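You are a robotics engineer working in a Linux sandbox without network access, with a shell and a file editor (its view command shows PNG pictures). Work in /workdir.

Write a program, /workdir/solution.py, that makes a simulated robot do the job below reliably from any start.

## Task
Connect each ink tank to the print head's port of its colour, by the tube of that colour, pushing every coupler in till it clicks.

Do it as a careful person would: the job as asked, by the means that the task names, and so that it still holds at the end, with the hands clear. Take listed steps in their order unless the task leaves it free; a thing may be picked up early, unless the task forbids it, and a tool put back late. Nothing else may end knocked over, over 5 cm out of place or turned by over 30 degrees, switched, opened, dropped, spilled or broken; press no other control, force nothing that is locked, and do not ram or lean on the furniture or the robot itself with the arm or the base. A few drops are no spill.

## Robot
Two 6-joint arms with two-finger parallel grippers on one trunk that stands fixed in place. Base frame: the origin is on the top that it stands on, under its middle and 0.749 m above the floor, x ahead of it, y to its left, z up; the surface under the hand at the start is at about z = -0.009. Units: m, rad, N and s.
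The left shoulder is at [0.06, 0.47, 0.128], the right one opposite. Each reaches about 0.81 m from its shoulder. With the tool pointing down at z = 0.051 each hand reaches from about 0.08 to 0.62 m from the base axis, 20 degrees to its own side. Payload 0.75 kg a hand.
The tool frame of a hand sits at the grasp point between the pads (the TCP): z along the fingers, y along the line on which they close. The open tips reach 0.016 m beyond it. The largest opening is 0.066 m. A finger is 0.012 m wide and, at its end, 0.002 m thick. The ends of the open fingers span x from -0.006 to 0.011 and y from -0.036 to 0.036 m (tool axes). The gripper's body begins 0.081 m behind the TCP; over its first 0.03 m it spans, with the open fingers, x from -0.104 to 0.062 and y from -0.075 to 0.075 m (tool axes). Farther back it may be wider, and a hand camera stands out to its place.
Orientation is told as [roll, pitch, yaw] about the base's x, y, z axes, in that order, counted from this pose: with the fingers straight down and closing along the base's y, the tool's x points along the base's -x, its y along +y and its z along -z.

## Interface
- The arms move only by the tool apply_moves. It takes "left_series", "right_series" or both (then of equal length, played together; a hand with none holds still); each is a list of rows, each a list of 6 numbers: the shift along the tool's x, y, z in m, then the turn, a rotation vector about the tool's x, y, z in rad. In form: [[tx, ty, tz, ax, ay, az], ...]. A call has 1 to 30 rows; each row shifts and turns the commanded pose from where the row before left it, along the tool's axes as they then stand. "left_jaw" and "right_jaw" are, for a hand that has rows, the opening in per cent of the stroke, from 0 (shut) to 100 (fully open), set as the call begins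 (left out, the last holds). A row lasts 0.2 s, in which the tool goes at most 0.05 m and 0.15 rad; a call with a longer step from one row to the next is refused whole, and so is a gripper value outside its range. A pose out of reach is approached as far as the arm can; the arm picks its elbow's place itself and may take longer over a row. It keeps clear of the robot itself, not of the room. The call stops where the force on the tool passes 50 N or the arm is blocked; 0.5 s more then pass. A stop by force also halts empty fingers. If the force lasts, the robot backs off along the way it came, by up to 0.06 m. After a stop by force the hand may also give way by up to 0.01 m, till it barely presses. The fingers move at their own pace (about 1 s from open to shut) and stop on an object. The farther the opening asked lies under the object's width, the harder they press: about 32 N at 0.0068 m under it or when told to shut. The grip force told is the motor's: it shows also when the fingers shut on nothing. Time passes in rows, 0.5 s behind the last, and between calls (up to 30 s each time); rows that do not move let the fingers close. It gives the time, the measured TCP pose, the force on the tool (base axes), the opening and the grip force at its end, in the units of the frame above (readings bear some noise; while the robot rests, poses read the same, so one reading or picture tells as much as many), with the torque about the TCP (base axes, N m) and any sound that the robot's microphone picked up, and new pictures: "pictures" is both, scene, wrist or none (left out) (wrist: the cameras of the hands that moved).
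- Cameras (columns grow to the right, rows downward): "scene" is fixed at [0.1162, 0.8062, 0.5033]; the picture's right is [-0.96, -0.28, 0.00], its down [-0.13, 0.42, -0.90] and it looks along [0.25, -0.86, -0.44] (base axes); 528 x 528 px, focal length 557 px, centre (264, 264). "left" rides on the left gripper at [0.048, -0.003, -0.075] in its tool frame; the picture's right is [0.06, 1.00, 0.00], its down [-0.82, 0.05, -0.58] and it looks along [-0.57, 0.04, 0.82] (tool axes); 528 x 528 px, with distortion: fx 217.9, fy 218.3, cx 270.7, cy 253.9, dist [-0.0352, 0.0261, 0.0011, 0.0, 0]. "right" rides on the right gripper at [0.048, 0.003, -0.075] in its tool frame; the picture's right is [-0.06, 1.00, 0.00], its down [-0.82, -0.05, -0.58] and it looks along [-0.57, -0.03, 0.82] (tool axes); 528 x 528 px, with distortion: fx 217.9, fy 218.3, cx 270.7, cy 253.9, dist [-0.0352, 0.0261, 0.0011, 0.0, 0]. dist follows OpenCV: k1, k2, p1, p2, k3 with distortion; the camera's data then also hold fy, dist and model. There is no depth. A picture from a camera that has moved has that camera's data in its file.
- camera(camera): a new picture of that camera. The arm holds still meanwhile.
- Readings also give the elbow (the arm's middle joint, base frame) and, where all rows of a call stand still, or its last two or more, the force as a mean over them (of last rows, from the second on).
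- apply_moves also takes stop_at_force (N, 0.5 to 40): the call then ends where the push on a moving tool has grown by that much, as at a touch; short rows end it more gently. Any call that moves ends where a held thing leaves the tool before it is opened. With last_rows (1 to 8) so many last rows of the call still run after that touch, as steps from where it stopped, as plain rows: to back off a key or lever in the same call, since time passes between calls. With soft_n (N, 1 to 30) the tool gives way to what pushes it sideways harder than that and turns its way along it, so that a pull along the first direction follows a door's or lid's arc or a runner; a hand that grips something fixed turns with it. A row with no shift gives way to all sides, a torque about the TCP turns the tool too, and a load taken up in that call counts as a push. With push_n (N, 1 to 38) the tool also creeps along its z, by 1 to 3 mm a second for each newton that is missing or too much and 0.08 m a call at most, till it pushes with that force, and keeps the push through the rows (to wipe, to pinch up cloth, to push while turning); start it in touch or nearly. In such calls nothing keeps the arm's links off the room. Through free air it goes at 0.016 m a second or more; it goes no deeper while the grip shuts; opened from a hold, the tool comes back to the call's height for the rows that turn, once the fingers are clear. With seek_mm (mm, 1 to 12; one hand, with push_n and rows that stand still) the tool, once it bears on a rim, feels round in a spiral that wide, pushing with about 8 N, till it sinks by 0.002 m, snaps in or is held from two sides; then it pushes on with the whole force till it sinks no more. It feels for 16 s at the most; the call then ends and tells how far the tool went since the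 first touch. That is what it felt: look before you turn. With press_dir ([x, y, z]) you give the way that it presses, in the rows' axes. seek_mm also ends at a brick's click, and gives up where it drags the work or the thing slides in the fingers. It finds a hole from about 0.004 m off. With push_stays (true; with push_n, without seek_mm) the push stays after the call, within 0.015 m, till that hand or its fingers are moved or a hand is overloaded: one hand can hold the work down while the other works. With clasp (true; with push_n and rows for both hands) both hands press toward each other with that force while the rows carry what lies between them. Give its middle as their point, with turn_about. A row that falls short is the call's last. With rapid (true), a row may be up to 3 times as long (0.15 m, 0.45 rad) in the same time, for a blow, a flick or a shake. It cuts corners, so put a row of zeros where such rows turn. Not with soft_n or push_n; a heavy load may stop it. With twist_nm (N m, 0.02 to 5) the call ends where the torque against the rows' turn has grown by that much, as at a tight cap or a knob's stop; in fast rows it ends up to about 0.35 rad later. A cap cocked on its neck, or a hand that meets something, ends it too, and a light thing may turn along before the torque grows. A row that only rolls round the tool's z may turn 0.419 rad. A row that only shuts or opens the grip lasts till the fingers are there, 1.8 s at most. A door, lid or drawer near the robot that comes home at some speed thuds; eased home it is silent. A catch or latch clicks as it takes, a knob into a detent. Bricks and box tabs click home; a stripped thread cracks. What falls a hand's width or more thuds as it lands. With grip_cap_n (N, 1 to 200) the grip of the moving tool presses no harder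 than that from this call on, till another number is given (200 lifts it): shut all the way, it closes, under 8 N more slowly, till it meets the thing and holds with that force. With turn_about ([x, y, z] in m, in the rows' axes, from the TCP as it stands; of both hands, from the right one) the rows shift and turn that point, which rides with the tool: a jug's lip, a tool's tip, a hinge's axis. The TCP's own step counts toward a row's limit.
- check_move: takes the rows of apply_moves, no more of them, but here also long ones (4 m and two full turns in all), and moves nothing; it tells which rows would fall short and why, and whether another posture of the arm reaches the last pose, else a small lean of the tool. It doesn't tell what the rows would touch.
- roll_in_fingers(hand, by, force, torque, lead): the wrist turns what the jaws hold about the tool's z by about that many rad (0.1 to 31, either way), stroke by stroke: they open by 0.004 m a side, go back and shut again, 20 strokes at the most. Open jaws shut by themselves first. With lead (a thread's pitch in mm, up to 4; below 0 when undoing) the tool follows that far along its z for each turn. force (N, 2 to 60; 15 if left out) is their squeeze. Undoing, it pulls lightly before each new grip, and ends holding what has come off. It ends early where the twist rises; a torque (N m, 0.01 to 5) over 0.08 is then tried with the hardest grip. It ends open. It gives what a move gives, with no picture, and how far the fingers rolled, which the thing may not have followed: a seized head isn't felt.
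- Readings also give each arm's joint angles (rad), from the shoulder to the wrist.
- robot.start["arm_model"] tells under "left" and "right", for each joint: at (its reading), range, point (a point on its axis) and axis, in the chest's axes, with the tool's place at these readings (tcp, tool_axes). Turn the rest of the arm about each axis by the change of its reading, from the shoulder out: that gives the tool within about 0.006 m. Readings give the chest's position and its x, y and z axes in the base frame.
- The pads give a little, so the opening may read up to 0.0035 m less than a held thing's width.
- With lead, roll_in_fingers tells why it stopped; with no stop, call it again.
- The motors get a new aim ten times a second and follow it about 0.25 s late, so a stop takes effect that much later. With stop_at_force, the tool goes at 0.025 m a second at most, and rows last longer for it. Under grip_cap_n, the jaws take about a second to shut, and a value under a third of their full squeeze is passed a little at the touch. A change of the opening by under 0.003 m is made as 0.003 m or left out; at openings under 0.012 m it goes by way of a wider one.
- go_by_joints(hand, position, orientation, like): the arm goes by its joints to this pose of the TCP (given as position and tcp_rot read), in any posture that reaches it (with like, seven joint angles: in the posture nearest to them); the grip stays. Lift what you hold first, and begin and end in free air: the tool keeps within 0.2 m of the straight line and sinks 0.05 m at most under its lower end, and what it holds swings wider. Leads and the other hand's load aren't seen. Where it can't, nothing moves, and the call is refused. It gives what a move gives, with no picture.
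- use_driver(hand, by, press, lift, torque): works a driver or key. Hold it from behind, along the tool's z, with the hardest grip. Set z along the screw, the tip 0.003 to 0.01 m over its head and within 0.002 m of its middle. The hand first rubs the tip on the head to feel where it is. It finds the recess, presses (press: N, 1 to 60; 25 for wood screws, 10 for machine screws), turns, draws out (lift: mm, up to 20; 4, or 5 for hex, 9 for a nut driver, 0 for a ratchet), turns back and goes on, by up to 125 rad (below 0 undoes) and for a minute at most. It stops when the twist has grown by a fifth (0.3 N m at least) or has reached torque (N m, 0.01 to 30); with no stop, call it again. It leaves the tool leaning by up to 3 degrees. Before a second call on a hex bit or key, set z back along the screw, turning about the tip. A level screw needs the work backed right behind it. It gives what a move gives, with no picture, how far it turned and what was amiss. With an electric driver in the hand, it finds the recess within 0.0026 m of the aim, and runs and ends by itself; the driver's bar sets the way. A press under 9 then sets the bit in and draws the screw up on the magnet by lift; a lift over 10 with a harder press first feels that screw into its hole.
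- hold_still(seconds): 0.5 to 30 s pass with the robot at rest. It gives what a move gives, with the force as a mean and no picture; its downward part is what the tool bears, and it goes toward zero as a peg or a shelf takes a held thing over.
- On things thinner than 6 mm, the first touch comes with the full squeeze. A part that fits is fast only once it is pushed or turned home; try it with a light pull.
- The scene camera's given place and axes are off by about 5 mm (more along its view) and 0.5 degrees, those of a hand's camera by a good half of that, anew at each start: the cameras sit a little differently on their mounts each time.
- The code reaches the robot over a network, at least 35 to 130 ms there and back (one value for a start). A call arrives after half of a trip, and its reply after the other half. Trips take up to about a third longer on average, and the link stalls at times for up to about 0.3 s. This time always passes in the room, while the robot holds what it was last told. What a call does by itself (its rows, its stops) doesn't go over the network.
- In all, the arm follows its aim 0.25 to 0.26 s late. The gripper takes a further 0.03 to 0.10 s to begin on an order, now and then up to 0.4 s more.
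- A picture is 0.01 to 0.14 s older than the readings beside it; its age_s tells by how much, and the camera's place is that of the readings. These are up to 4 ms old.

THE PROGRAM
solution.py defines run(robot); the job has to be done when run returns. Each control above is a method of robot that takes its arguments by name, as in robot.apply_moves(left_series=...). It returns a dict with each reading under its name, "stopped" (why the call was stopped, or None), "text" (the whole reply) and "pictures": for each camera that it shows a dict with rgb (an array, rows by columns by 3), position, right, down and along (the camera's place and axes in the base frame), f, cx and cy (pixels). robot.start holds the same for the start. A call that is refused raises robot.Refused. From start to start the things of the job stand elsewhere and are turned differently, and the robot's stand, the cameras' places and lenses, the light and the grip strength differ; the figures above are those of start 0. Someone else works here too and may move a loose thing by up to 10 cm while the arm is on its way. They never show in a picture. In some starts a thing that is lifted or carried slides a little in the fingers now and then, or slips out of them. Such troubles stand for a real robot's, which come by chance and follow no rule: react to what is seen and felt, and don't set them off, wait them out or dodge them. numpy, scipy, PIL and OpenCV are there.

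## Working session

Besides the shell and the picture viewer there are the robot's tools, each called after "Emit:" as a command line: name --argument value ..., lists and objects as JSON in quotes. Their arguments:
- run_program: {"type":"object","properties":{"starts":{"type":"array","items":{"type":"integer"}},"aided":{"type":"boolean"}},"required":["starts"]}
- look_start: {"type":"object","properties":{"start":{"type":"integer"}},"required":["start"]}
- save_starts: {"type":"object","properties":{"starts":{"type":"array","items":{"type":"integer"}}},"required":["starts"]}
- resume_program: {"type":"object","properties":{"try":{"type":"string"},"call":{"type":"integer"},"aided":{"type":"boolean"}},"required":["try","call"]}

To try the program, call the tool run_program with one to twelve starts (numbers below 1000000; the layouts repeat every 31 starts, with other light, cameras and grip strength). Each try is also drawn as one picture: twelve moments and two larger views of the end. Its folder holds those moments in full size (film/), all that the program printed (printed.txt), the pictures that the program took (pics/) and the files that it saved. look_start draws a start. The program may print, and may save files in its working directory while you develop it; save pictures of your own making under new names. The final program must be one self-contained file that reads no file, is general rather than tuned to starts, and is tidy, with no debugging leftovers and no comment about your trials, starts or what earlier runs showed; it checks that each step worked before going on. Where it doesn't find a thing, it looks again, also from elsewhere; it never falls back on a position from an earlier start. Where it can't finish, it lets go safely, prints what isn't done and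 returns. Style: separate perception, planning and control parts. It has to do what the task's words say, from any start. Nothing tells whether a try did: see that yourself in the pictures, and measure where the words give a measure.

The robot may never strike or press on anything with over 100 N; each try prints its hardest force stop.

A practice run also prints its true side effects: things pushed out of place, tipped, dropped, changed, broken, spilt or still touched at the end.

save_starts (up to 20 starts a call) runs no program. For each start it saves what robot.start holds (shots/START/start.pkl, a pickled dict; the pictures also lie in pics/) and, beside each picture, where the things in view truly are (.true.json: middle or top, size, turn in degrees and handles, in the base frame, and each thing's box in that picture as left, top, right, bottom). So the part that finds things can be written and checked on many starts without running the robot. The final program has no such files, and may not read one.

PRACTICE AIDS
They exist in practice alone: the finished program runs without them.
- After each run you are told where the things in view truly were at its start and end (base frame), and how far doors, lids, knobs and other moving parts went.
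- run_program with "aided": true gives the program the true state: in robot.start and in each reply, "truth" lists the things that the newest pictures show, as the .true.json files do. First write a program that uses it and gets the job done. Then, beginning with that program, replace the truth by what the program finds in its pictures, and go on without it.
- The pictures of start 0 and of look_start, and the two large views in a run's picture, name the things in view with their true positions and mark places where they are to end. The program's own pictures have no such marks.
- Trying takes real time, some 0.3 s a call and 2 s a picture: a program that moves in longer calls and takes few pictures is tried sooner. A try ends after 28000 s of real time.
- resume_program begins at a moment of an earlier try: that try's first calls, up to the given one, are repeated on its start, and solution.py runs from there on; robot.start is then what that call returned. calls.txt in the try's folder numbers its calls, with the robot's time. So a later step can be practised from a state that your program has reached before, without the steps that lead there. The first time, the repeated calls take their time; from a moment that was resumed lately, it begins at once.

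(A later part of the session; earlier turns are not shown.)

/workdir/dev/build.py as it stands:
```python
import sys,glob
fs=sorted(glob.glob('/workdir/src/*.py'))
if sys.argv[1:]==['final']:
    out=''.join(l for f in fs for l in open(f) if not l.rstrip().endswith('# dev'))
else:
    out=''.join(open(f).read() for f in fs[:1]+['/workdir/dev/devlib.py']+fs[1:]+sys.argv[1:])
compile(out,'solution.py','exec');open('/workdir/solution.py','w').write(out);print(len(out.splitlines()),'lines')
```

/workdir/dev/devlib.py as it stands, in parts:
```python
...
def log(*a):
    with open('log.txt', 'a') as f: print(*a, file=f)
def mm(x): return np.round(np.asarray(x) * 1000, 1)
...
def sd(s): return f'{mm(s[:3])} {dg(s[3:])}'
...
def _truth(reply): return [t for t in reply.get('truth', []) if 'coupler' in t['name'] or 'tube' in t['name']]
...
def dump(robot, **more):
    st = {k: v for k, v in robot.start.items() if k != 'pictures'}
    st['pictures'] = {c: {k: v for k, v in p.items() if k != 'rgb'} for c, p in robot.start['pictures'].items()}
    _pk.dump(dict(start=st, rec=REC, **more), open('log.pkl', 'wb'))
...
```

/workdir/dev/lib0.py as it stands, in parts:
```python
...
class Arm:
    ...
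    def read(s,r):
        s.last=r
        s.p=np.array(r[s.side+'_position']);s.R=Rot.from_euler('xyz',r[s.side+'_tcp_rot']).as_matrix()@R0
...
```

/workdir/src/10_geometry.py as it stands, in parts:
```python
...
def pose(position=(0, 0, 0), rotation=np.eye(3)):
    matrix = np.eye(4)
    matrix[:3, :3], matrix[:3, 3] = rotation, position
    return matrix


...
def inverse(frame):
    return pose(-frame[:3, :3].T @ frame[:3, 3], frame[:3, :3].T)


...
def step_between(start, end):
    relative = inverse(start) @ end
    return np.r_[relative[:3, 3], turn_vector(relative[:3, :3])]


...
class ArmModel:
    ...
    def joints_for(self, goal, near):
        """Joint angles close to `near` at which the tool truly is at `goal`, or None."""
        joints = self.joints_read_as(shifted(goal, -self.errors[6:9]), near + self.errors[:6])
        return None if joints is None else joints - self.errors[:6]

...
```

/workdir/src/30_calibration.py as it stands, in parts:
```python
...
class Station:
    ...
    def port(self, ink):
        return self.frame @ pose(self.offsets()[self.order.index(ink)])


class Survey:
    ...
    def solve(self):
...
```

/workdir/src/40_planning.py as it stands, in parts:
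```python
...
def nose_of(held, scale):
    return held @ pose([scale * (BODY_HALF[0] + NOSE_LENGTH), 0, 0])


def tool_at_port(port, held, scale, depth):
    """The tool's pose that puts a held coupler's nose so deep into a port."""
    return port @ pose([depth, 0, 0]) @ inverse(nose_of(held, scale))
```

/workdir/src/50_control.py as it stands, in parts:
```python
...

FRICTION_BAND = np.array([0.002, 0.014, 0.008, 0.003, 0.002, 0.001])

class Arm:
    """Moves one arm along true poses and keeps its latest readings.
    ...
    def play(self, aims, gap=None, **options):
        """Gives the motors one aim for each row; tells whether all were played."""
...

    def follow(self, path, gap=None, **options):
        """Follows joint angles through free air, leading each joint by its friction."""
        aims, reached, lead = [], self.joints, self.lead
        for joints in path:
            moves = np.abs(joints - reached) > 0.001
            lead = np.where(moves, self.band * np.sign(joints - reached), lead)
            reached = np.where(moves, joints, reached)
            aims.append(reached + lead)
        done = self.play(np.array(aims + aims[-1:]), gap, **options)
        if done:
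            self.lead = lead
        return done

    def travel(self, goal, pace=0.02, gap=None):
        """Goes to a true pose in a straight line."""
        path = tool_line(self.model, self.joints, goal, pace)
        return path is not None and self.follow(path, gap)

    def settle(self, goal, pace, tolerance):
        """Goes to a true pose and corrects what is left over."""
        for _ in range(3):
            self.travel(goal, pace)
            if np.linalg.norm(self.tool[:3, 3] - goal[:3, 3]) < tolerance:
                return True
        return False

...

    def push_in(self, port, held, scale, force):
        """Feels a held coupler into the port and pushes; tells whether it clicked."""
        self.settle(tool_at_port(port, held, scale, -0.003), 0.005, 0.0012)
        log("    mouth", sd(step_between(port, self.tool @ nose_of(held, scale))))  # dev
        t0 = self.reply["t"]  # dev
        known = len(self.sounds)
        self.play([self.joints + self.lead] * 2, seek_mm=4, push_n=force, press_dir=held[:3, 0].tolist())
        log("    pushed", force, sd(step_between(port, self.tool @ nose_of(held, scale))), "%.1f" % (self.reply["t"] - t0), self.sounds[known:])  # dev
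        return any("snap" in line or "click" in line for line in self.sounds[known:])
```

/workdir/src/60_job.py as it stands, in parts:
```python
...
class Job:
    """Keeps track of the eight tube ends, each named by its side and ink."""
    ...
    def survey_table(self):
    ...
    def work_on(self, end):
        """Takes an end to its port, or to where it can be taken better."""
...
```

```bash
cd /workdir && python - <<'EOF'
p='src/50_control.py';s=open(p).read()
s=s.replace('''FRICTION_BAND = ''','''STIFFNESS = np.array([86.0, 180.0, 230.0, 21.0, 76.0, 20.0])
FRICTION_BAND = ''')
s=s.replace('''    def follow(self, path, gap=None, **options):
        """Follows joint angles through free air, leading each joint by its friction."""''','''    def follow(self, path, gap=None, free=True):
        """Follows joint angles, leading each joint by its friction.

        In `free` air any miss is put down to drift of the aim, so the next move makes up for it.
        """''').replace('''        done = self.play(np.array(aims + aims[-1:]), gap, **options)
        if done:''','''        done = self.play(np.array(aims + aims[-1:]), gap)
        if done and free:''').replace("def travel(self, goal, pace=0.02, gap=None):","def travel(self, goal, pace=0.02, free=True):").replace("self.follow(path, gap)\n\n    def settle","self.follow(path, free=free)\n\n    def settle")
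s=s.replace('''    def push_in(''','''    def press(self, nose, nose_in_tool, forces):
        """Aims a held nose at a pose and adds a force to each row, given in that pose's axes.

        The arm is far softer sideways than along its reach, so a plain push would
        go askew. Each joint is wound up by just what the force asks of it instead.
        """
        joints = self.model.joints_for(nose @ inverse(nose_in_tool), self.joints)
        tool, jacobian = self.model.jacobian(joints + self.model.errors[:6])
        advance = np.linalg.solve(jacobian, np.r_[nose[:3, 0], 0, 0, 0])
        forces = np.asarray(forces, float) @ nose[:3, :3].T
        torques = np.hstack([forces, np.cross(tool[:3, :3] @ nose_in_tool[:3, 3], forces)]) @ jacobian
        return self.play(joints + self.band * np.clip(advance / 0.3, -1, 1) + torques / STIFFNESS)

    def push_in(''')
open(p,'w').write(s)
open('dev/m10.py','w').write('''
def push_test(self, port, held, scale, force):
    N=nose_of(held,scale)
    def where():return step_between(port,self.tool@N)
    def ref(ahead):return port@pose(where()[:3]+[ahead,0,0])
    def F():return np.round(-self.force@port[:3,:3])
    for y,z in ((0,0),(1.5,0),(-1.5,0),(0,1.5),(0,-1.5),(2.5,0),(-2.5,0),(0,2.5),(0,-2.5),(0,0),(0,0),(0,0)):
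        P=port@pose([0,y/1000,z/1000]);push_test.n=getattr(push_test,'n',0)+1
        self.settle(tool_at_port(P,held,scale,-.003),.004,.001)
        self.travel(tool_at_port(P,held,scale,.001),.002,False);a=where()
        self.press(ref(.002),N,[[f,0,0] for f in (1,2,4,6,8,8)]);b=where();fb=F()
        self.press(ref(.002),N,[[8,0,f] for f in (4,4,-4,-4,6,6,-6,-6,0,0)]);c=where()
        log('peck',y,z,mm(a[:3]),sd(b),sd(c),fb)
        if push_test.n>9 and c[0]>.003:break
        self.press(ref(0),N,[[f,0,0] for f in (6,4,2,0)])
        self.travel(tool_at_port(P,held,scale,-.012),.003)
    push_test.n=0;last=8;k=len(self.sounds)
    for f in (13,18,23,28,33,38,0):
        self.press(ref(.002 if f else 0),N,[[g,0,0] for g in np.linspace(last,f,5 if f else 12)[1:]]+[[f,0,0]]);last=f
        log('push',f,sd(where()),F(),self.sounds[k:],[t['centre'] for t in _truth(self.reply) if 'coupler' in t['name'] and np.linalg.norm(t['centre']-port[:3,3])<.035])
    return True
Arm.push_in=push_test
def run(robot):
    job=Job(robot)
    try:
        job.survey_table()
        for end in (('right','yellow'),('left','cyan')):
            for k in range(3):
                if end not in job.plugged:log('==',end);job.work_on(end)
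    finally:dump(robot)
''')
EOF
python dev/build.py dev/m10.py
```

```text
1490 lines
```

Emit:
run_program --starts '[0,20]' --aided true

```text
start 0: the program ran to its end; ended at 453 s after 244 calls; force stops 21, the hardest at 60 N; side effects: none; picture: runs/013_start0/film.png
truly, at the start (base frame, m): magenta ink tube middle [0.116, 0.096, -0.006]; magenta coupler middle [0.226, 0.328, -0.001], turned -125.0 degrees; magenta coupler middle [0.103, -0.14, -0.001], turned 148.0 degrees; black ink tube middle [0.247, 0.001, -0.006]; black coupler middle [0.271, 0.253, -0.001], turned -66.0 degrees; black coupler middle [0.223, -0.259, -0.001], turned 65.0 degrees; cyan ink tube middle [0.26, 0.114, -0.004]; cyan coupler middle [0.374, 0.341, -0.001], turned 8.0 degrees; cyan coupler middle [0.294, -0.111, -0.001], turned -38.0 degrees; yellow ink tube middle [0.407, 0.057, -0.006]; yellow coupler middle [0.365, 0.295, -0.001], turned 36.0 degrees; yellow coupler middle [0.336, -0.188, -0.001], turned 81.0 degrees
truly, at the end (base frame, m): magenta ink tube middle [0.116, 0.096, -0.006]; magenta coupler middle [0.226, 0.328, -0.001], turned -125.0 degrees; magenta coupler middle [0.103, -0.14, -0.001], turned 148.0 degrees; black ink tube middle [0.246, 0.002, -0.006]; black coupler middle [0.27, 0.255, -0.001], turned -70.0 degrees; black coupler middle [0.223, -0.259, -0.001], turned 61.0 degrees; cyan ink tube middle [0.296, 0.168, 0.008]; cyan coupler middle [0.461, 0.329, 0.04], turned 87.0 degrees; cyan coupler middle [0.272, -0.073, -0.001], turned -68.0 degrees; yellow ink tube middle [0.298, 0.138, 0.005]; yellow coupler middle [0.384, 0.327, -0.001], turned -76.0 degrees; yellow coupler middle [0.439, 0.015, 0.04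], turned -100.0 degrees; table sign middle [0.742, 0.601, 0.039], turned -80.0 degrees; leaf print fabric bolt middle [0.657, -0.436, 0.018], turned -7.0 degrees

start 20: the program ran to its end; ended at 428 s after 241 calls; force stops 9, the hardest at 75 N; side effects: none; picture: runs/013_start20/film.png
truly, at the start (base frame, m): magenta ink tube middle [0.183, 0.001, 0.003]; magenta coupler middle [0.188, 0.254, 0.007], turned -44.0 degrees; magenta coupler middle [0.169, -0.261, 0.007], turned 100.0 degrees; black ink tube middle [0.262, 0.098, 0.003]; black coupler middle [0.21, 0.347, 0.007], turned -5.0 degrees; black coupler middle [0.223, -0.159, 0.007], turned -162.0 degrees; cyan ink tube middle [0.29, 0.032, 0.003]; cyan coupler middle [0.282, 0.297, 0.007], turned 81.0 degrees; cyan coupler middle [0.297, -0.232, 0.007], turned 86.0 degrees; yellow ink tube middle [0.333, -0.037, 0.003]; yellow coupler middle [0.333, 0.222, 0.007], turned -6.0 degrees; yellow coupler middle [0.358, -0.288, 0.007], turned -59.0 degrees
truly, at the end (base frame, m): magenta ink tube middle [0.183, 0.001, 0.003]; magenta coupler middle [0.188, 0.254, 0.007], turned -44.0 degrees; magenta coupler middle [0.169, -0.261, 0.007], turned 100.0 degrees; black ink tube middle [0.261, 0.098, 0.003]; black coupler middle [0.21, 0.347, 0.007], turned -83.0 degrees; black coupler middle [0.223, -0.159, 0.007], turned 37.0 degrees; cyan ink tube middle [0.278, 0.098, 0.014]; cyan coupler middle [0.382, 0.29, 0.049], turned 89.0 degrees; cyan coupler middle [0.298, -0.158, 0.007], turned -165.0 degrees; yellow ink tube middle [0.321, 0.149, 0.012]; yellow coupler middle [0.365, 0.395, 0.007], turned 6.0 degrees; yellow coupler middle [0.405, -0.024, 0.048],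 turned 104.0 degrees; table sign middle [0.621, 0.599, 0.047], turned -72.0 degrees; leaf print fabric bolt middle [0.686, -0.439, 0.025], turned 1.0 degrees
```

```bash
cd /workdir && for s in 0 20; do grep "==\|peck\|push\|roll\|!\|held" runs/013_start$s/log.txt | tr -s ' ' | cut -c1-170; done
```

```text
== ('right', 'yellow')
 held [-0. 0.5 -0.2] [-0.1 -0.5 -0.4] 1.00 0.25
 roll 8.0
 held [ 0. 0.6 -0.4] [ 0.3 -0.3 -0.7] 0.95 0.29
peck 0 0 [-0.5 0.9 1. ] [3.9 0.3 1.1] [-0.5 -0.4 0.5] [8.2 0. 1.1] [-0.2 -0.3 0.5] [17. 7. 8.]
 ! 165.7 right plug ['stopped in row 3 (right hand): the force on the tool passed its limit at 57 N (the readings are from after the stop); the commanded pose is now the 
peck 1.5 0 [ 6.8 -0.9 2. ] [ 6.9 -0.2 1.8] [-0.4 0. 0.4] [10.1 -0.1 1.6] [-0.7 -0.9 0.4] [24. 7. -0.]
 ! 176.5 right plug ['stopped in row 3 (right hand): the force on the tool passed its limit at 50 N (the readings are from after the stop); the commanded pose is now the 
 ! 179.8 right plug ['stopped in row 5 (right hand): the force on the tool passed its limit at 58 N (the readings are from after the stop); the commanded pose is now the 
peck -1.5 0 [ 9.5 -0.7 1.7] [ 9.8 -0.3 1.4] [-0.6 -0. 0.3] [11.7 0.5 0.8] [-0.6 -0.6 0.3] [27. 12. -1.]
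 ! 189.5 right plug ['stopped in row 9 (right hand): the force on the tool passed its limit at 50 N (the readings are from after the stop); the commanded pose is now the 
 ! 192.5 right plug ['stopped in row 5 (right hand): the force on the tool passed its limit at 50 N (the readings are from after the stop); the commanded pose is now the 
peck 0 1.5 [10.6 -1. 1.9] [10.3 -0.4 1.4] [-0.4 0. -0. ] [10.3 -0.2 1.4] [-0.9 -0.3 0.4] [10. -5. 7.]
 ! 203.0 right plug ['stopped in row 5 (right hand): the force on the tool passed its limit at 50 N (the readings are from after the stop); the commanded pose is now the 
 ! 207.5 right plug ['stopped in row 4 (right hand): the force on the tool passed its limit at 50 N (the readings are from after the stop); the commanded pose is now the 
peck 0 -1.5 [10.1 -0.6 1.9] [10.1 -0. 1.7] [-0.6 0.1 0.3] [10.9 0.2 1.5] [-0.7 -0.4 0.2] [24. 4. -1.]
 ! 221.6 right plug ['stopped in row 3 (right hand): the force on the tool passed its limit at 60 N (the readings are from after the stop); the commanded pose is now the 
peck 2.5 0 [ 9.3 -0.9 2.2] [ 9.5 -0.1 1.9] [-0.4 -0. 0.1] [10.1 0.2 2. ] [-0.5 -0.3 0.1] [26. 12. -1.]
 ! 232.8 right plug ['stopped in row 4 (right hand): the force on the tool passed its limit at 50 N (the readings are from after the stop); the commanded pose is now the 
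 ! 236.1 right plug ['stopped in row 5 (right hand): the force on the tool passed its limit at 58 N (the readings are from after the stop); the commanded pose is now the 
peck -2.5 0 [ 9. -0.6 2.5] [ 9.2 -0.2 2.1] [-0.5 -0.1 0.4] [9.7 0.2 2. ] [-0.9 -0.3 0.4] [24. 8. 0.]
 ! 246.1 right plug ['stopped in row 9 (right hand): the force on the tool passed its limit at 50 N (the readings are from after the stop); the commanded pose is now the 
 ! 249.0 right plug ['stopped in row 5 (right hand): the force on the tool passed its limit at 50 N (the readings are from after the stop); the commanded pose is now the 
peck 0 2.5 [ 9. -0.9 2.5] [ 9.1 -0.5 2.2] [-0.5 -0.4 0.2] [ 9.1 -0.4 2.2] [-0.6 -0.5 0.3] [ 5. -14. 4.]
 ! 259.9 right plug ['stopped in row 6 (right hand): the force on the tool passed its limit at 50 N (the readings are from after the stop); the commanded pose is now the 
 ! 264.5 right plug ['stopped in row 5 (right hand): the force on the tool passed its limit at 50 N (the readings are from after the stop); the commanded pose is now the 
peck 0 -2.5 [ 8.6 -1. 2.2] [ 8.8 -0.2 2.1] [-0.3 -0.1 0.3] [ 9.2 -0.1 2. ] [-0.8 -0.4 0.2] [19. 0. 1.]
 ! 276.9 right plug ['stopped in row 3 (right hand): the force on the tool passed its limit at 52 N (the readings are from after the stop); the commanded pose is now the 
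peck 0 0 [ 8.8 -0.9 2.3] [ 8.6 -0.5 2.1] [-0.6 0.2 0.3] [ 8.7 -0.3 2. ] [-1.1 0.1 0.5] [ 8. -10. 6.]
push 13 [ 9.1 -0. 1.9] [-1.5 -0.6 0.8] [21. -5. -0.] [] [[0.438, 0.015, 0.041]]
push 18 [8.9 0.2 2.2] [-2.4 -1.7 1.6] [27. -2. 5.] [] [[0.438, 0.015, 0.04]]
 ! 288.9 right plug ['stopped in row 5 (right hand): the arm was blocked; the commanded pose is now the measured one']
push 23 [8.9 0.3 2.5] [-3.2 -2.7 2. ] [ 3. 3. -4.] [] [[0.438, 0.015, 0.04]]
 ! 290.4 right plug ['stopped in row 5 (right hand): the arm was blocked; the commanded pose is now the measured one']
push 28 [9.4 1.3 2.8] [-3.1 -3.6 1.8] [ 1. 2. -3.] [] [[0.439, 0.015, 0.04]]
 ! 292.0 right plug ['stopped in row 5 (right hand): the arm was blocked; the commanded pose is now the measured one']
push 33 [9.7 1.6 3.6] [-3.7 -4.3 2.4] [4. 7. 5.] [] [[0.439, 0.015, 0.041]]
 ! 293.5 right plug ['stopped in row 5 (right hand): the force on the tool passed its limit at 55 N (the readings are from after the stop); the commanded pose is now the 
push 38 [10.1 1.8 3.8] [-4.2 -5.2 2.5] [3. 4. 0.] [] [[0.439, 0.015, 0.041]]
 ! 295.0 right plug ['stopped in row 5 (right hand): the arm was blocked; the commanded pose is now the measured one']
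push 0 [10.1 1.8 4. ] [-4.3 -5.9 2.7] [3. 7. 1.] [] [[0.439, 0.015, 0.04]]
== ('left', 'cyan')
 held [-0.6 0.3 0.5] [-0.4 -1.1 -0.2] 1.00 0.37
 roll 0.0
 held [-1.1 0.1 0.8] [-0.3 -0.3 -0.1] 0.98 0.30
peck 0 0 [ 0.3 -0. -0.4] [ 5.7 -0.3 0.7] [ 0.2 -0.7 -0.5] [10.4 -0.5 0.6] [ 0.3 -0.3 -0.4] [12. 2. 3.]
 ! 337.4 left plug ['heard: pop']
peck 1.5 0 [0. 0.9 0.2] [ 5.5 -0.5 0.8] [ 0. -0.2 -0.7] [ 9.4 -0.3 0.6] [ 0. -0. -0.2] [11. 3. 4.]
peck -1.5 0 [-0.7 -1.9 -0.5] [ 5.1 -0.3 0.7] [ 0. -0.3 -0.1] [ 9.8 -0.4 0.4] [-0. -0.2 -0.2] [10. -1. 2.]
peck 0 1.5 [ 0.7 -0.3 0.7] [ 6.1 -0.5 0.4] [ 0.2 -0.4 -0.6] [ 9.9 -0.4 0.5] [ 0.2 -0.3 -0.2] [11. 2. 4.]
peck 0 -1.5 [-0.4 -0.7 -1.3] [-0.4 -1. -1.3] [ 0.3 0.7 -0.1] [-0.2 -1. -1.4] [ 0.2 0.7 -0.4] [ 32. -1. -10.]
peck 2.5 0 [-1.1 2.3 0. ] [ 3.4 -0.2 0.3] [ 0.1 -0.5 -0.8] [ 7.8 -0.3 0.1] [ 0.2 -0.3 -0.6] [10. 4. 5.]
peck -2.5 0 [-1.2 -3.8 -0.3] [-1.3 -4. -0.5] [-0. 0.7 0.2] [-1.1 -3.6 -1.5] [0.2 0.7 0.2] [28. -3. -4.]
peck 0 2.5 [-0.4 -0.7 1.7] [ 4. -0.5 0.1] [ 0.3 -0.2 -0.5] [ 8.2 -0.4 0.1] [ 0.3 -0.3 -0.2] [12. 1. 5.]
peck 0 -2.5 [ 0.5 -0.9 -0.8] [ 4.4 -0.2 0.1] [ 0.1 -0.3 -0.3] [ 7.1 -0.3 -0.2] [-0. -0.3 -0.3] [11. -1. 5.]
peck 0 0 [ 0.7 -0.1 0. ] [ 5. -0.4 0.1] [ 0.3 -0.3 -0.4] [ 8.3 -0.5 0. ] [ 0.2 -0.3 -0.4] [11. 2. 4.]
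push 13 [12.4 -0.6 0.1] [ 0.1 -0.4 -0.3] [23. 2. 2.] ['heard: snap'] [[0.461, 0.329, 0.04]]
push 18 [12.7 -0.8 0. ] [ 0.3 0.1 -0.2] [45. 1. -3.] ['heard: snap'] [[0.461, 0.329, 0.04]]
 ! 445.5 left plug ['stopped in row 4 (left hand): the force on the tool passed its limit at 50 N (the readings are from after the stop); the commanded pose is now the me
push 23 [12.6 -0.3 0.1] [ 0.5 0.1 -0.2] [-1. -0. -1.] ['heard: snap'] [[0.461, 0.329, 0.04]]
 ! 446.6 left plug ['stopped in row 3 (left hand): the force on the tool passed its limit at 50 N (the readings are from after the stop); the commanded pose is now the me
push 28 [12.9 -0.5 0.2] [ 0.7 -0. -0.7] [ 1. -0. -3.] ['heard: snap'] [[0.461, 0.329, 0.04]]
 ! 447.8 left plug ['stopped in row 3 (left hand): the force on the tool passed its limit at 50 N (the readings are from after the stop); the commanded pose is now the me
push 33 [13.8 -0.5 0.3] [ 0.7 -0.2 -0.7] [-4. 1. -1.] ['heard: snap'] [[0.461, 0.329, 0.04]]
 ! 449.0 left plug ['stopped in row 4 (left hand): the force on the tool passed its limit at 50 N (the readings are from after the stop); the commanded pose is now the me
push 38 [14.7 -0.6 0.3] [ 0.9 -0.4 -0.8] [-4. 1. -2.] ['heard: snap'] [[0.461, 0.329, 0.04]]
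 ! 450.2 left plug ['stopped in row 4 (left hand): the force on the tool passed its limit at 50 N (the readings are from after the stop); the commanded pose is now the me
push 0 [15.6 -0.7 0.6] [ 0.9 -0.6 -0.9] [ 1. -1. -2.] ['heard: snap'] [[0.461, 0.329, 0.04]]
== ('right', 'yellow')
 held [-1.4 0.1 1.4] [ 0.4 -0.3 -0.9] 1.00 0.28
 roll 0.0
 held [-2. 0.2 1.9] [ 0.1 0.4 -0.8] 1.00 0.35
peck 0 0 [-0.9 -0.5 1.9] [ 4.5 -1.1 1.9] [-0.6 -0.3 0.4] [ 8.3 -1.2 2.4] [-0.7 -0.3 0.3] [18. 5. 4.]
 ! 150.8 right plug ['heard: pop']
peck 1.5 0 [-4.4 5. -0.5] [-4.3 5.6 -1.7] [-0.5 0.3 0.4] [-4.3 7.1 -5.6] [-0.9 -0.1 0.4] [26. 8. 0.]
peck -1.5 0 [-1.6 -0.7 2.6] [ 4.3 -1.5 2.6] [-0.4 -0.8 0.4] [ 5.3 -1.4 2.5] [-0.7 -0.7 0.4] [19. 6. 4.]
peck 0 1.5 [-0. -0.8 2.3] [ 4.8 -1.6 2.3] [-0.7 -0.7 0.4] [ 9.2 -1.4 1.4] [-0.6 -0.8 0.5] [21. 9. 1.]
 ! 188.6 right plug ['heard: pop']
peck 0 -1.5 [-4.7 2. -3.2] [-4.5 2.2 -3.3] [-0.1 0.2 -0.1] [-4.3 2.5 -7.6] [-0.9 -0.1 0.4] [23. 3. -3.]
peck 2.5 0 [-4.3 6. -1.9] [-4.5 6.5 -3.1] [-0.5 0.3 -0.3] [-4.3 6.8 -9.3] [-1.4 -0.1 0.4] [24. 1. -2.]
peck -2.5 0 [-2. -0.9 1.6] [ 2.1 -1.9 2.5] [-0.7 -0.6 1. ] [ 3.1 -1.7 3.3] [-0.7 -0.1 0.7] [16. 3. 8.]
peck 0 2.5 [-1.1 -0.7 3.4] [ 3.1 -1.3 3.2] [-0.5 -0.2 0.7] [ 4.7 -1.1 2.5] [-0.4 -0.2 0.8] [21. 9. -0.]
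peck 0 -2.5 [-4.3 3.2 -2.3] [-4.4 2.6 -2.3] [-0.2 0.1 0.1] [-4.2 2.8 -2.6] [-0.8 -0.2 0.7] [26. 6. -1.]
peck 0 0 [-0. -0.5 2.6] [ 3.6 -1.5 2.6] [-0.4 -0.4 0.7] [ 5.5 -1.7 2.7] [-0.8 -0.5 0.3] [18. 6. 3.]
push 13 [ 8.5 -1.8 2.8] [-1.2 -1. 0.9] [28. 4. 4.] ['heard: snap'] [[0.404, -0.025, 0.049]]
push 18 [10.5 -1.8 2.7] [-1.8 -1.5 1.3] [39. 9. 5.] ['heard: snap'] [[0.405, -0.024, 0.049]]
 ! 261.0 right plug ['stopped in row 5 (right hand): the arm was blocked; the commanded pose is now the measured one']
push 23 [16.5 0.6 4.5] [-2.2 -2.9 1.9] [-4. -7. -4.] ['heard: snap'] [[0.405, -0.024, 0.049]]
 ! 262.4 right plug ['stopped in row 5 (right hand): the force on the tool passed its limit at 50 N (the readings are from after the stop); the commanded pose is now the 
push 28 [16.5 0.6 4.4] [-3.1 -2.8 1.6] [-3. -7. -7.] ['heard: snap'] [[0.405, -0.024, 0.049]]
 ! 263.8 right plug ['stopped in row 5 (right hand): the force on the tool passed its limit at 58 N (the readings are from after the stop); the commanded pose is now the 
push 33 [16.6 0.6 4.5] [-3.1 -3.3 1.5] [-2. -6. -6.] ['heard: snap'] [[0.405, -0.024, 0.049]]
 ! 265.1 right plug ['stopped in row 4 (right hand): the force on the tool passed its limit at 58 N (the readings are from after the stop); the commanded pose is now the 
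push 38 [16.7 0.9 4.7] [-3.7 -4. 1.5] [-3. -8. -6.] ['heard: snap'] [[0.405, -0.024, 0.048]]
 ! 266.5 right plug ['stopped in row 4 (right hand): the force on the tool passed its limit at 52 N (the readings are from after the stop); the commanded pose is now the 
push 0 [16.7 0.8 4.6] [-3.7 -4.2 1.5] [ -6. -11. -6.] ['heard: snap'] [[0.405, -0.024, 0.048]]
== ('left', 'cyan')
 held [-0.5 0.1 0.1] [-0.6 -0.1 -0.1] 1.00 0.31
 roll 0.0
 held [-0.8 0. 0.3] [-0.2 0.7 0.1] 1.00 0.34
peck 0 0 [0.8 0.1 0.9] [ 6.2 -0. 1.1] [ 0.2 -0.7 -0.4] [9.6 0.2 0.9] [ 0.2 -0.5 -0.5] [15. -1. 2.]
peck 1.5 0 [-0.6 0.8 0.1] [4.6 0.4 0.5] [ 0.3 -0.8 -0.9] [8.3 0.4 0.8] [ 0.1 -0.5 -0.8] [13. -1. 5.]
peck -1.5 0 [-2. -2.2 -0.2] [5.2 0.2 0.4] [ 0.7 -0.5 -0.6] [8.3 0.3 0.7] [ 0.5 -0.2 -0.7] [12. -3. 3.]
peck 0 1.5 [0.3 0.3 1.3] [5.6 0.3 1.3] [ 0.4 -0.5 -0.8] [9.9 0.3 0.9] [ 0.3 -0.6 -0.7] [13. 1. 5.]
 ! 350.8 left plug ['heard: pop']
peck 0 -1.5 [-1.6 -0.7 -1.5] [-0.7 -0.2 -0.8] [ 0.3 0.3 -0.2] [6.6 0.2 0.6] [ 0.6 -0.6 -0.7] [26. -3. -7.]
peck 2.5 0 [-0.2 1. -0.4] [5.7 0.2 0.5] [ 0.3 -1.2 -0.9] [10.6 0.1 0.7] [ 0.4 -0.9 -0.6] [13. 0. 2.]
 ! 373.9 left plug ['heard: pop']
peck -2.5 0 [-2. -3.2 -1.9] [-2. -3.3 -2.3] [-0.2 0.7 0.2] [-1.6 -2.9 -6.4] [ 0.8 0.7 -0.3] [27. -3. -5.]
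peck 0 2.5 [-0.2 -0.1 1.2] [5.3 0.3 1. ] [ 0.4 -0.7 -0.9] [8.3 0.1 1. ] [ 0.2 -0.5 -0.8] [9. 1. 4.]
peck 0 -2.5 [-1.6 -0.5 -3.7] [-1.7 -1.1 -4.2] [-0. 0.3 0.1] [-1.5 -0.7 -8.2] [ 0.6 0.5 -0.4] [29. -4. -4.]
peck 0 0 [ 0.2 0.3 -0.1] [6.1 0. 0.6] [ 0.2 -0.8 -0.8] [9.9 0.2 0.8] [ 0.3 -0.6 -0.8] [12. -1. 3.]
push 13 [12.3 0.2 0.9] [ 0.4 -0.5 -1. ] [34. -3. -1.] ['heard: snap'] [[0.382, 0.29, 0.048]]
push 18 [15. -0.3 1.1] [ 0.8 -0.8 -1.1] [38. -2. -2.] ['heard: snap'] [[0.382, 0.29, 0.049]]
 ! 420.8 left plug ['stopped in row 5 (left hand): the force on the tool passed its limit at 50 N (the readings are from after the stop); the commanded pose is now the me
push 23 [19.5 -0.3 1.2] [ 0.7 -1.1 -0.7] [-3. 3. 0.] ['heard: snap'] [[0.382, 0.29, 0.049]]
 ! 421.9 left plug ['stopped in row 3 (left hand): the force on the tool passed its limit at 52 N (the readings are from after the stop); the commanded pose is now the me
push 28 [19.4 -0.3 1.2] [ 0.9 -0.9 -0.8] [-1. 3. -4.] ['heard: snap'] [[0.382, 0.29, 0.049]]
 ! 423.0 left plug ['stopped in row 3 (left hand): the force on the tool passed its limit at 61 N (the readings are from after the stop); the commanded pose is now the me
push 33 [19.4 -0.3 1.1] [ 1. -0.9 -0.6] [-2. 3. -4.] ['heard: snap'] [[0.382, 0.29, 0.049]]
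 ! 424.2 left plug ['stopped in row 3 (left hand): the force on the tool passed its limit at 75 N (the readings are from after the stop); the commanded pose is now the me
push 38 [19.6 -0.3 1.1] [ 1.1 -1. -0.7] [-2. 3. -5.] ['heard: snap'] [[0.382, 0.29, 0.049]]
 ! 425.4 left plug ['stopped in row 4 (left hand): the force on the tool passed its limit at 57 N (the readings are from after the stop); the commanded pose is now the me
push 0 [19.5 -0.4 1.1] [ 1.1 -1.1 -0.7] [-1. 2. -1.] ['heard: snap'] [[0.382, 0.29, 0.049]]
```

```bash
cd /workdir && wc -l src/*.py && cat src/00_head.py src/10_geometry.py
```

```text
   33 src/00_head.py
  147 src/10_geometry.py
  385 src/20_perception.py
  109 src/30_calibration.py
  288 src/40_planning.py
  159 src/50_control.py
  307 src/60_job.py
 1428 total
"""Connects every ink tank to the print head's port of the same colour.

The arms first calibrate themselves on what their hand cameras see. Then each
coupler is picked up, measured in the fingers, steered to its port by sight and
pushed in till it clicks.

Parts: geometry, perception, calibration, planning, control, and the job itself.
Lengths are in m, angles in rad, forces in N, and poses are 4 x 4 matrices.
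"""
import itertools
from collections import Counter
from dataclasses import dataclass

import cv2
import numpy as np
from scipy.optimize import least_squares
from scipy.spatial.transform import Rotation

INKS = ("cyan", "magenta", "yellow", "black")
SIDES = {"left": 1.0, "right": -1.0}
DEG = np.pi / 180
UP = np.array([0.0, 0.0, 1.0])
FULL_GAP = 0.066

# Shapes at nominal size. A coupler's frame lies in the middle of its body with x
# along the nose; a port's frame lies in its mouth with x pointing inward.
BODY_HALF = np.array([0.0137, 0.0077, 0.0077])
BODY_ROUNDING = 0.002
NOSE_LENGTH = 0.014
NOSE_RADIUS = 0.0027
COLLAR_LENGTH = 0.008
COLLAR_RADIUS = 0.005
DISC_RADIUS = 0.0168


# ------------------------------------------------------------------ geometry

def other_side(side):
    return "right" if side == "left" else "left"


def turn(vector):
    """Rotation matrix of a rotation vector."""
    return cv2.Rodrigues(np.asarray(vector, float))[0]


def turn_vector(rotation):
    return Rotation.from_matrix(rotation).as_rotvec()


def pose(position=(0, 0, 0), rotation=np.eye(3)):
    matrix = np.eye(4)
    matrix[:3, :3], matrix[:3, 3] = rotation, position
    return matrix


def level_pose(position, heading):
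    return pose(position, turn(UP * heading))


def heading_of(frame):
    return np.arctan2(frame[1, 0], frame[0, 0])


def inverse(frame):
    return pose(-frame[:3, :3].T @ frame[:3, 3], frame[:3, :3].T)


def carry(frame, points):
    """Takes points from a frame's axes to its parent's."""
    return np.asarray(points, float) @ frame[:3, :3].T + frame[:3, 3]


def shifted(frame, shift):
    return pose(frame[:3, 3] + shift, frame[:3, :3])


def nudged(frame, step):
    """The frame after a shift and a turn along its own axes."""
    return frame @ pose(step[:3], turn(step[3:6]))


def step_between(start, end):
    relative = inverse(start) @ end
    return np.r_[relative[:3, 3], turn_vector(relative[:3, :3])]


def unit(vectors):
    return vectors / np.maximum(np.linalg.norm(vectors, axis=-1, keepdims=True), 1e-12)


def wrapped(angle):
    return (angle + np.pi) % (2 * np.pi) - np.pi


def hand_rotation(heading=0.0, tilt=0.0, lean=0.0):
    """Fingers down, tilted toward the heading and then leaned about it."""
    return turn(UP * heading) @ turn([lean, 0, 0]) @ turn([0, -tilt, 0]) @ np.diag([-1.0, 1.0, -1.0])


def read_pose(reply, side):
    rotation = Rotation.from_euler("xyz", reply[side + "_tcp_rot"]).as_matrix()
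    return pose(reply[side + "_position"], rotation @ hand_rotation())


class ArmModel:
    """An arm's kinematics, both as its motors read them and as they truly are.

    `errors` holds the calibration: six joint offsets, the shift of the arm's
    foot, and the shift and turn of the camera on its mount.
    """

    JOINTS = [0, 1, 3, 4, 5, 6]

    def __init__(self, start, side):
        model = start["arm_model"][side]
        chest = np.array(start["chest position"])
        self.side = side
        self.home = np.array(model["at"])[self.JOINTS]
        self.limits = np.array(model["range"])[self.JOINTS]
        self.points = np.array(model["point"])[self.JOINTS] + chest
        self.axes = unit(np.array(model["axis"])[self.JOINTS])
        self.twists = np.zeros((6, 4, 4))
        self.twists[:, :3, :3] = np.cross(np.eye(3), self.axes[:, None])
        self.twists[:, :3, 3] = np.cross(self.points, self.axes)
        axes = Rotation.from_matrix(np.array(model["tool_axes"]).T).as_matrix()
        self.tool = pose(np.array(model["tcp"]) + chest, axes)
        picture = start["pictures"][side]
        axes = Rotation.from_matrix(np.array([picture[k] for k in ("right", "down", "along")]).T)
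        self.mount = inverse(read_pose(start, side)) @ pose(picture["position"], axes.as_matrix())
        self.errors = np.zeros(15)

    def links(self, joints):
        """How each link has moved from the home posture, for one posture or many."""
        angles = (joints - self.home).T[..., None, None]
        moves = [np.eye(4) + np.sin(angle) * twist + (1 - np.cos(angle)) * squared
                 for angle, twist, squared in zip(angles, self.twists, self.twists @ self.twists)]
        return np.array(list(itertools.accumulate(moves, np.matmul)))

    def joint_places(self, links):
        return np.einsum("nij,nj->ni", links[:, :3, :3], self.points) + links[:, :3, 3]

    def read_tool(self, joints):
        return self.links(joints)[-1] @ self.tool

    def true_tool(self, joints):
        return pose(self.errors[6:9]) @ self.read_tool(joints + self.errors[:6])

    def camera(self, joints):
        return self.true_tool(joints) @ nudged(self.mount, self.errors[9:15])

    def jacobian(self, joints):
        """The tool's pose as read, and its shift and turn for each joint's turn."""
        links = self.links(joints)
        tool = links[-1] @ self.tool
        axes = np.einsum("nij,nj->ni", links[:, :3, :3], self.axes)
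        return tool, np.vstack([np.cross(axes, tool[:3, 3] - self.joint_places(links)).T, axes.T])

    def joints_read_as(self, goal, near):
        """Joint angles close to `near` at which the tool reads as `goal`, or None."""
        joints = np.array(near, float)
        for _ in range(25):
            tool, jacobian = self.jacobian(joints)
            miss = np.r_[goal[:3, 3] - tool[:3, 3], turn_vector(goal[:3, :3] @ tool[:3, :3].T)]
            if np.abs(miss).max() < 1e-5:
                return joints
            step = np.linalg.solve(jacobian.T @ jacobian + 1e-6 * np.eye(6), jacobian.T @ miss)
            joints += step * min(1.0, 0.4 / np.abs(step).max())
        return None

    def joints_for(self, goal, near):
        """Joint angles close to `near` at which the tool truly is at `goal`, or None."""
        joints = self.joints_read_as(shifted(goal, -self.errors[6:9]), near + self.errors[:6])
        return None if joints is None else joints - self.errors[:6]

    def joints_in(self, reply):
        """A reply's joint angles, refined by its more finely told tool pose."""
        coarse = np.array(reply[self.side + "_joint angles"])[self.JOINTS]
        fine = self.joints_read_as(read_pose(reply, self.side), coarse)
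        return coarse if fine is None or np.abs(fine - coarse).max() > 0.02 else fine
```

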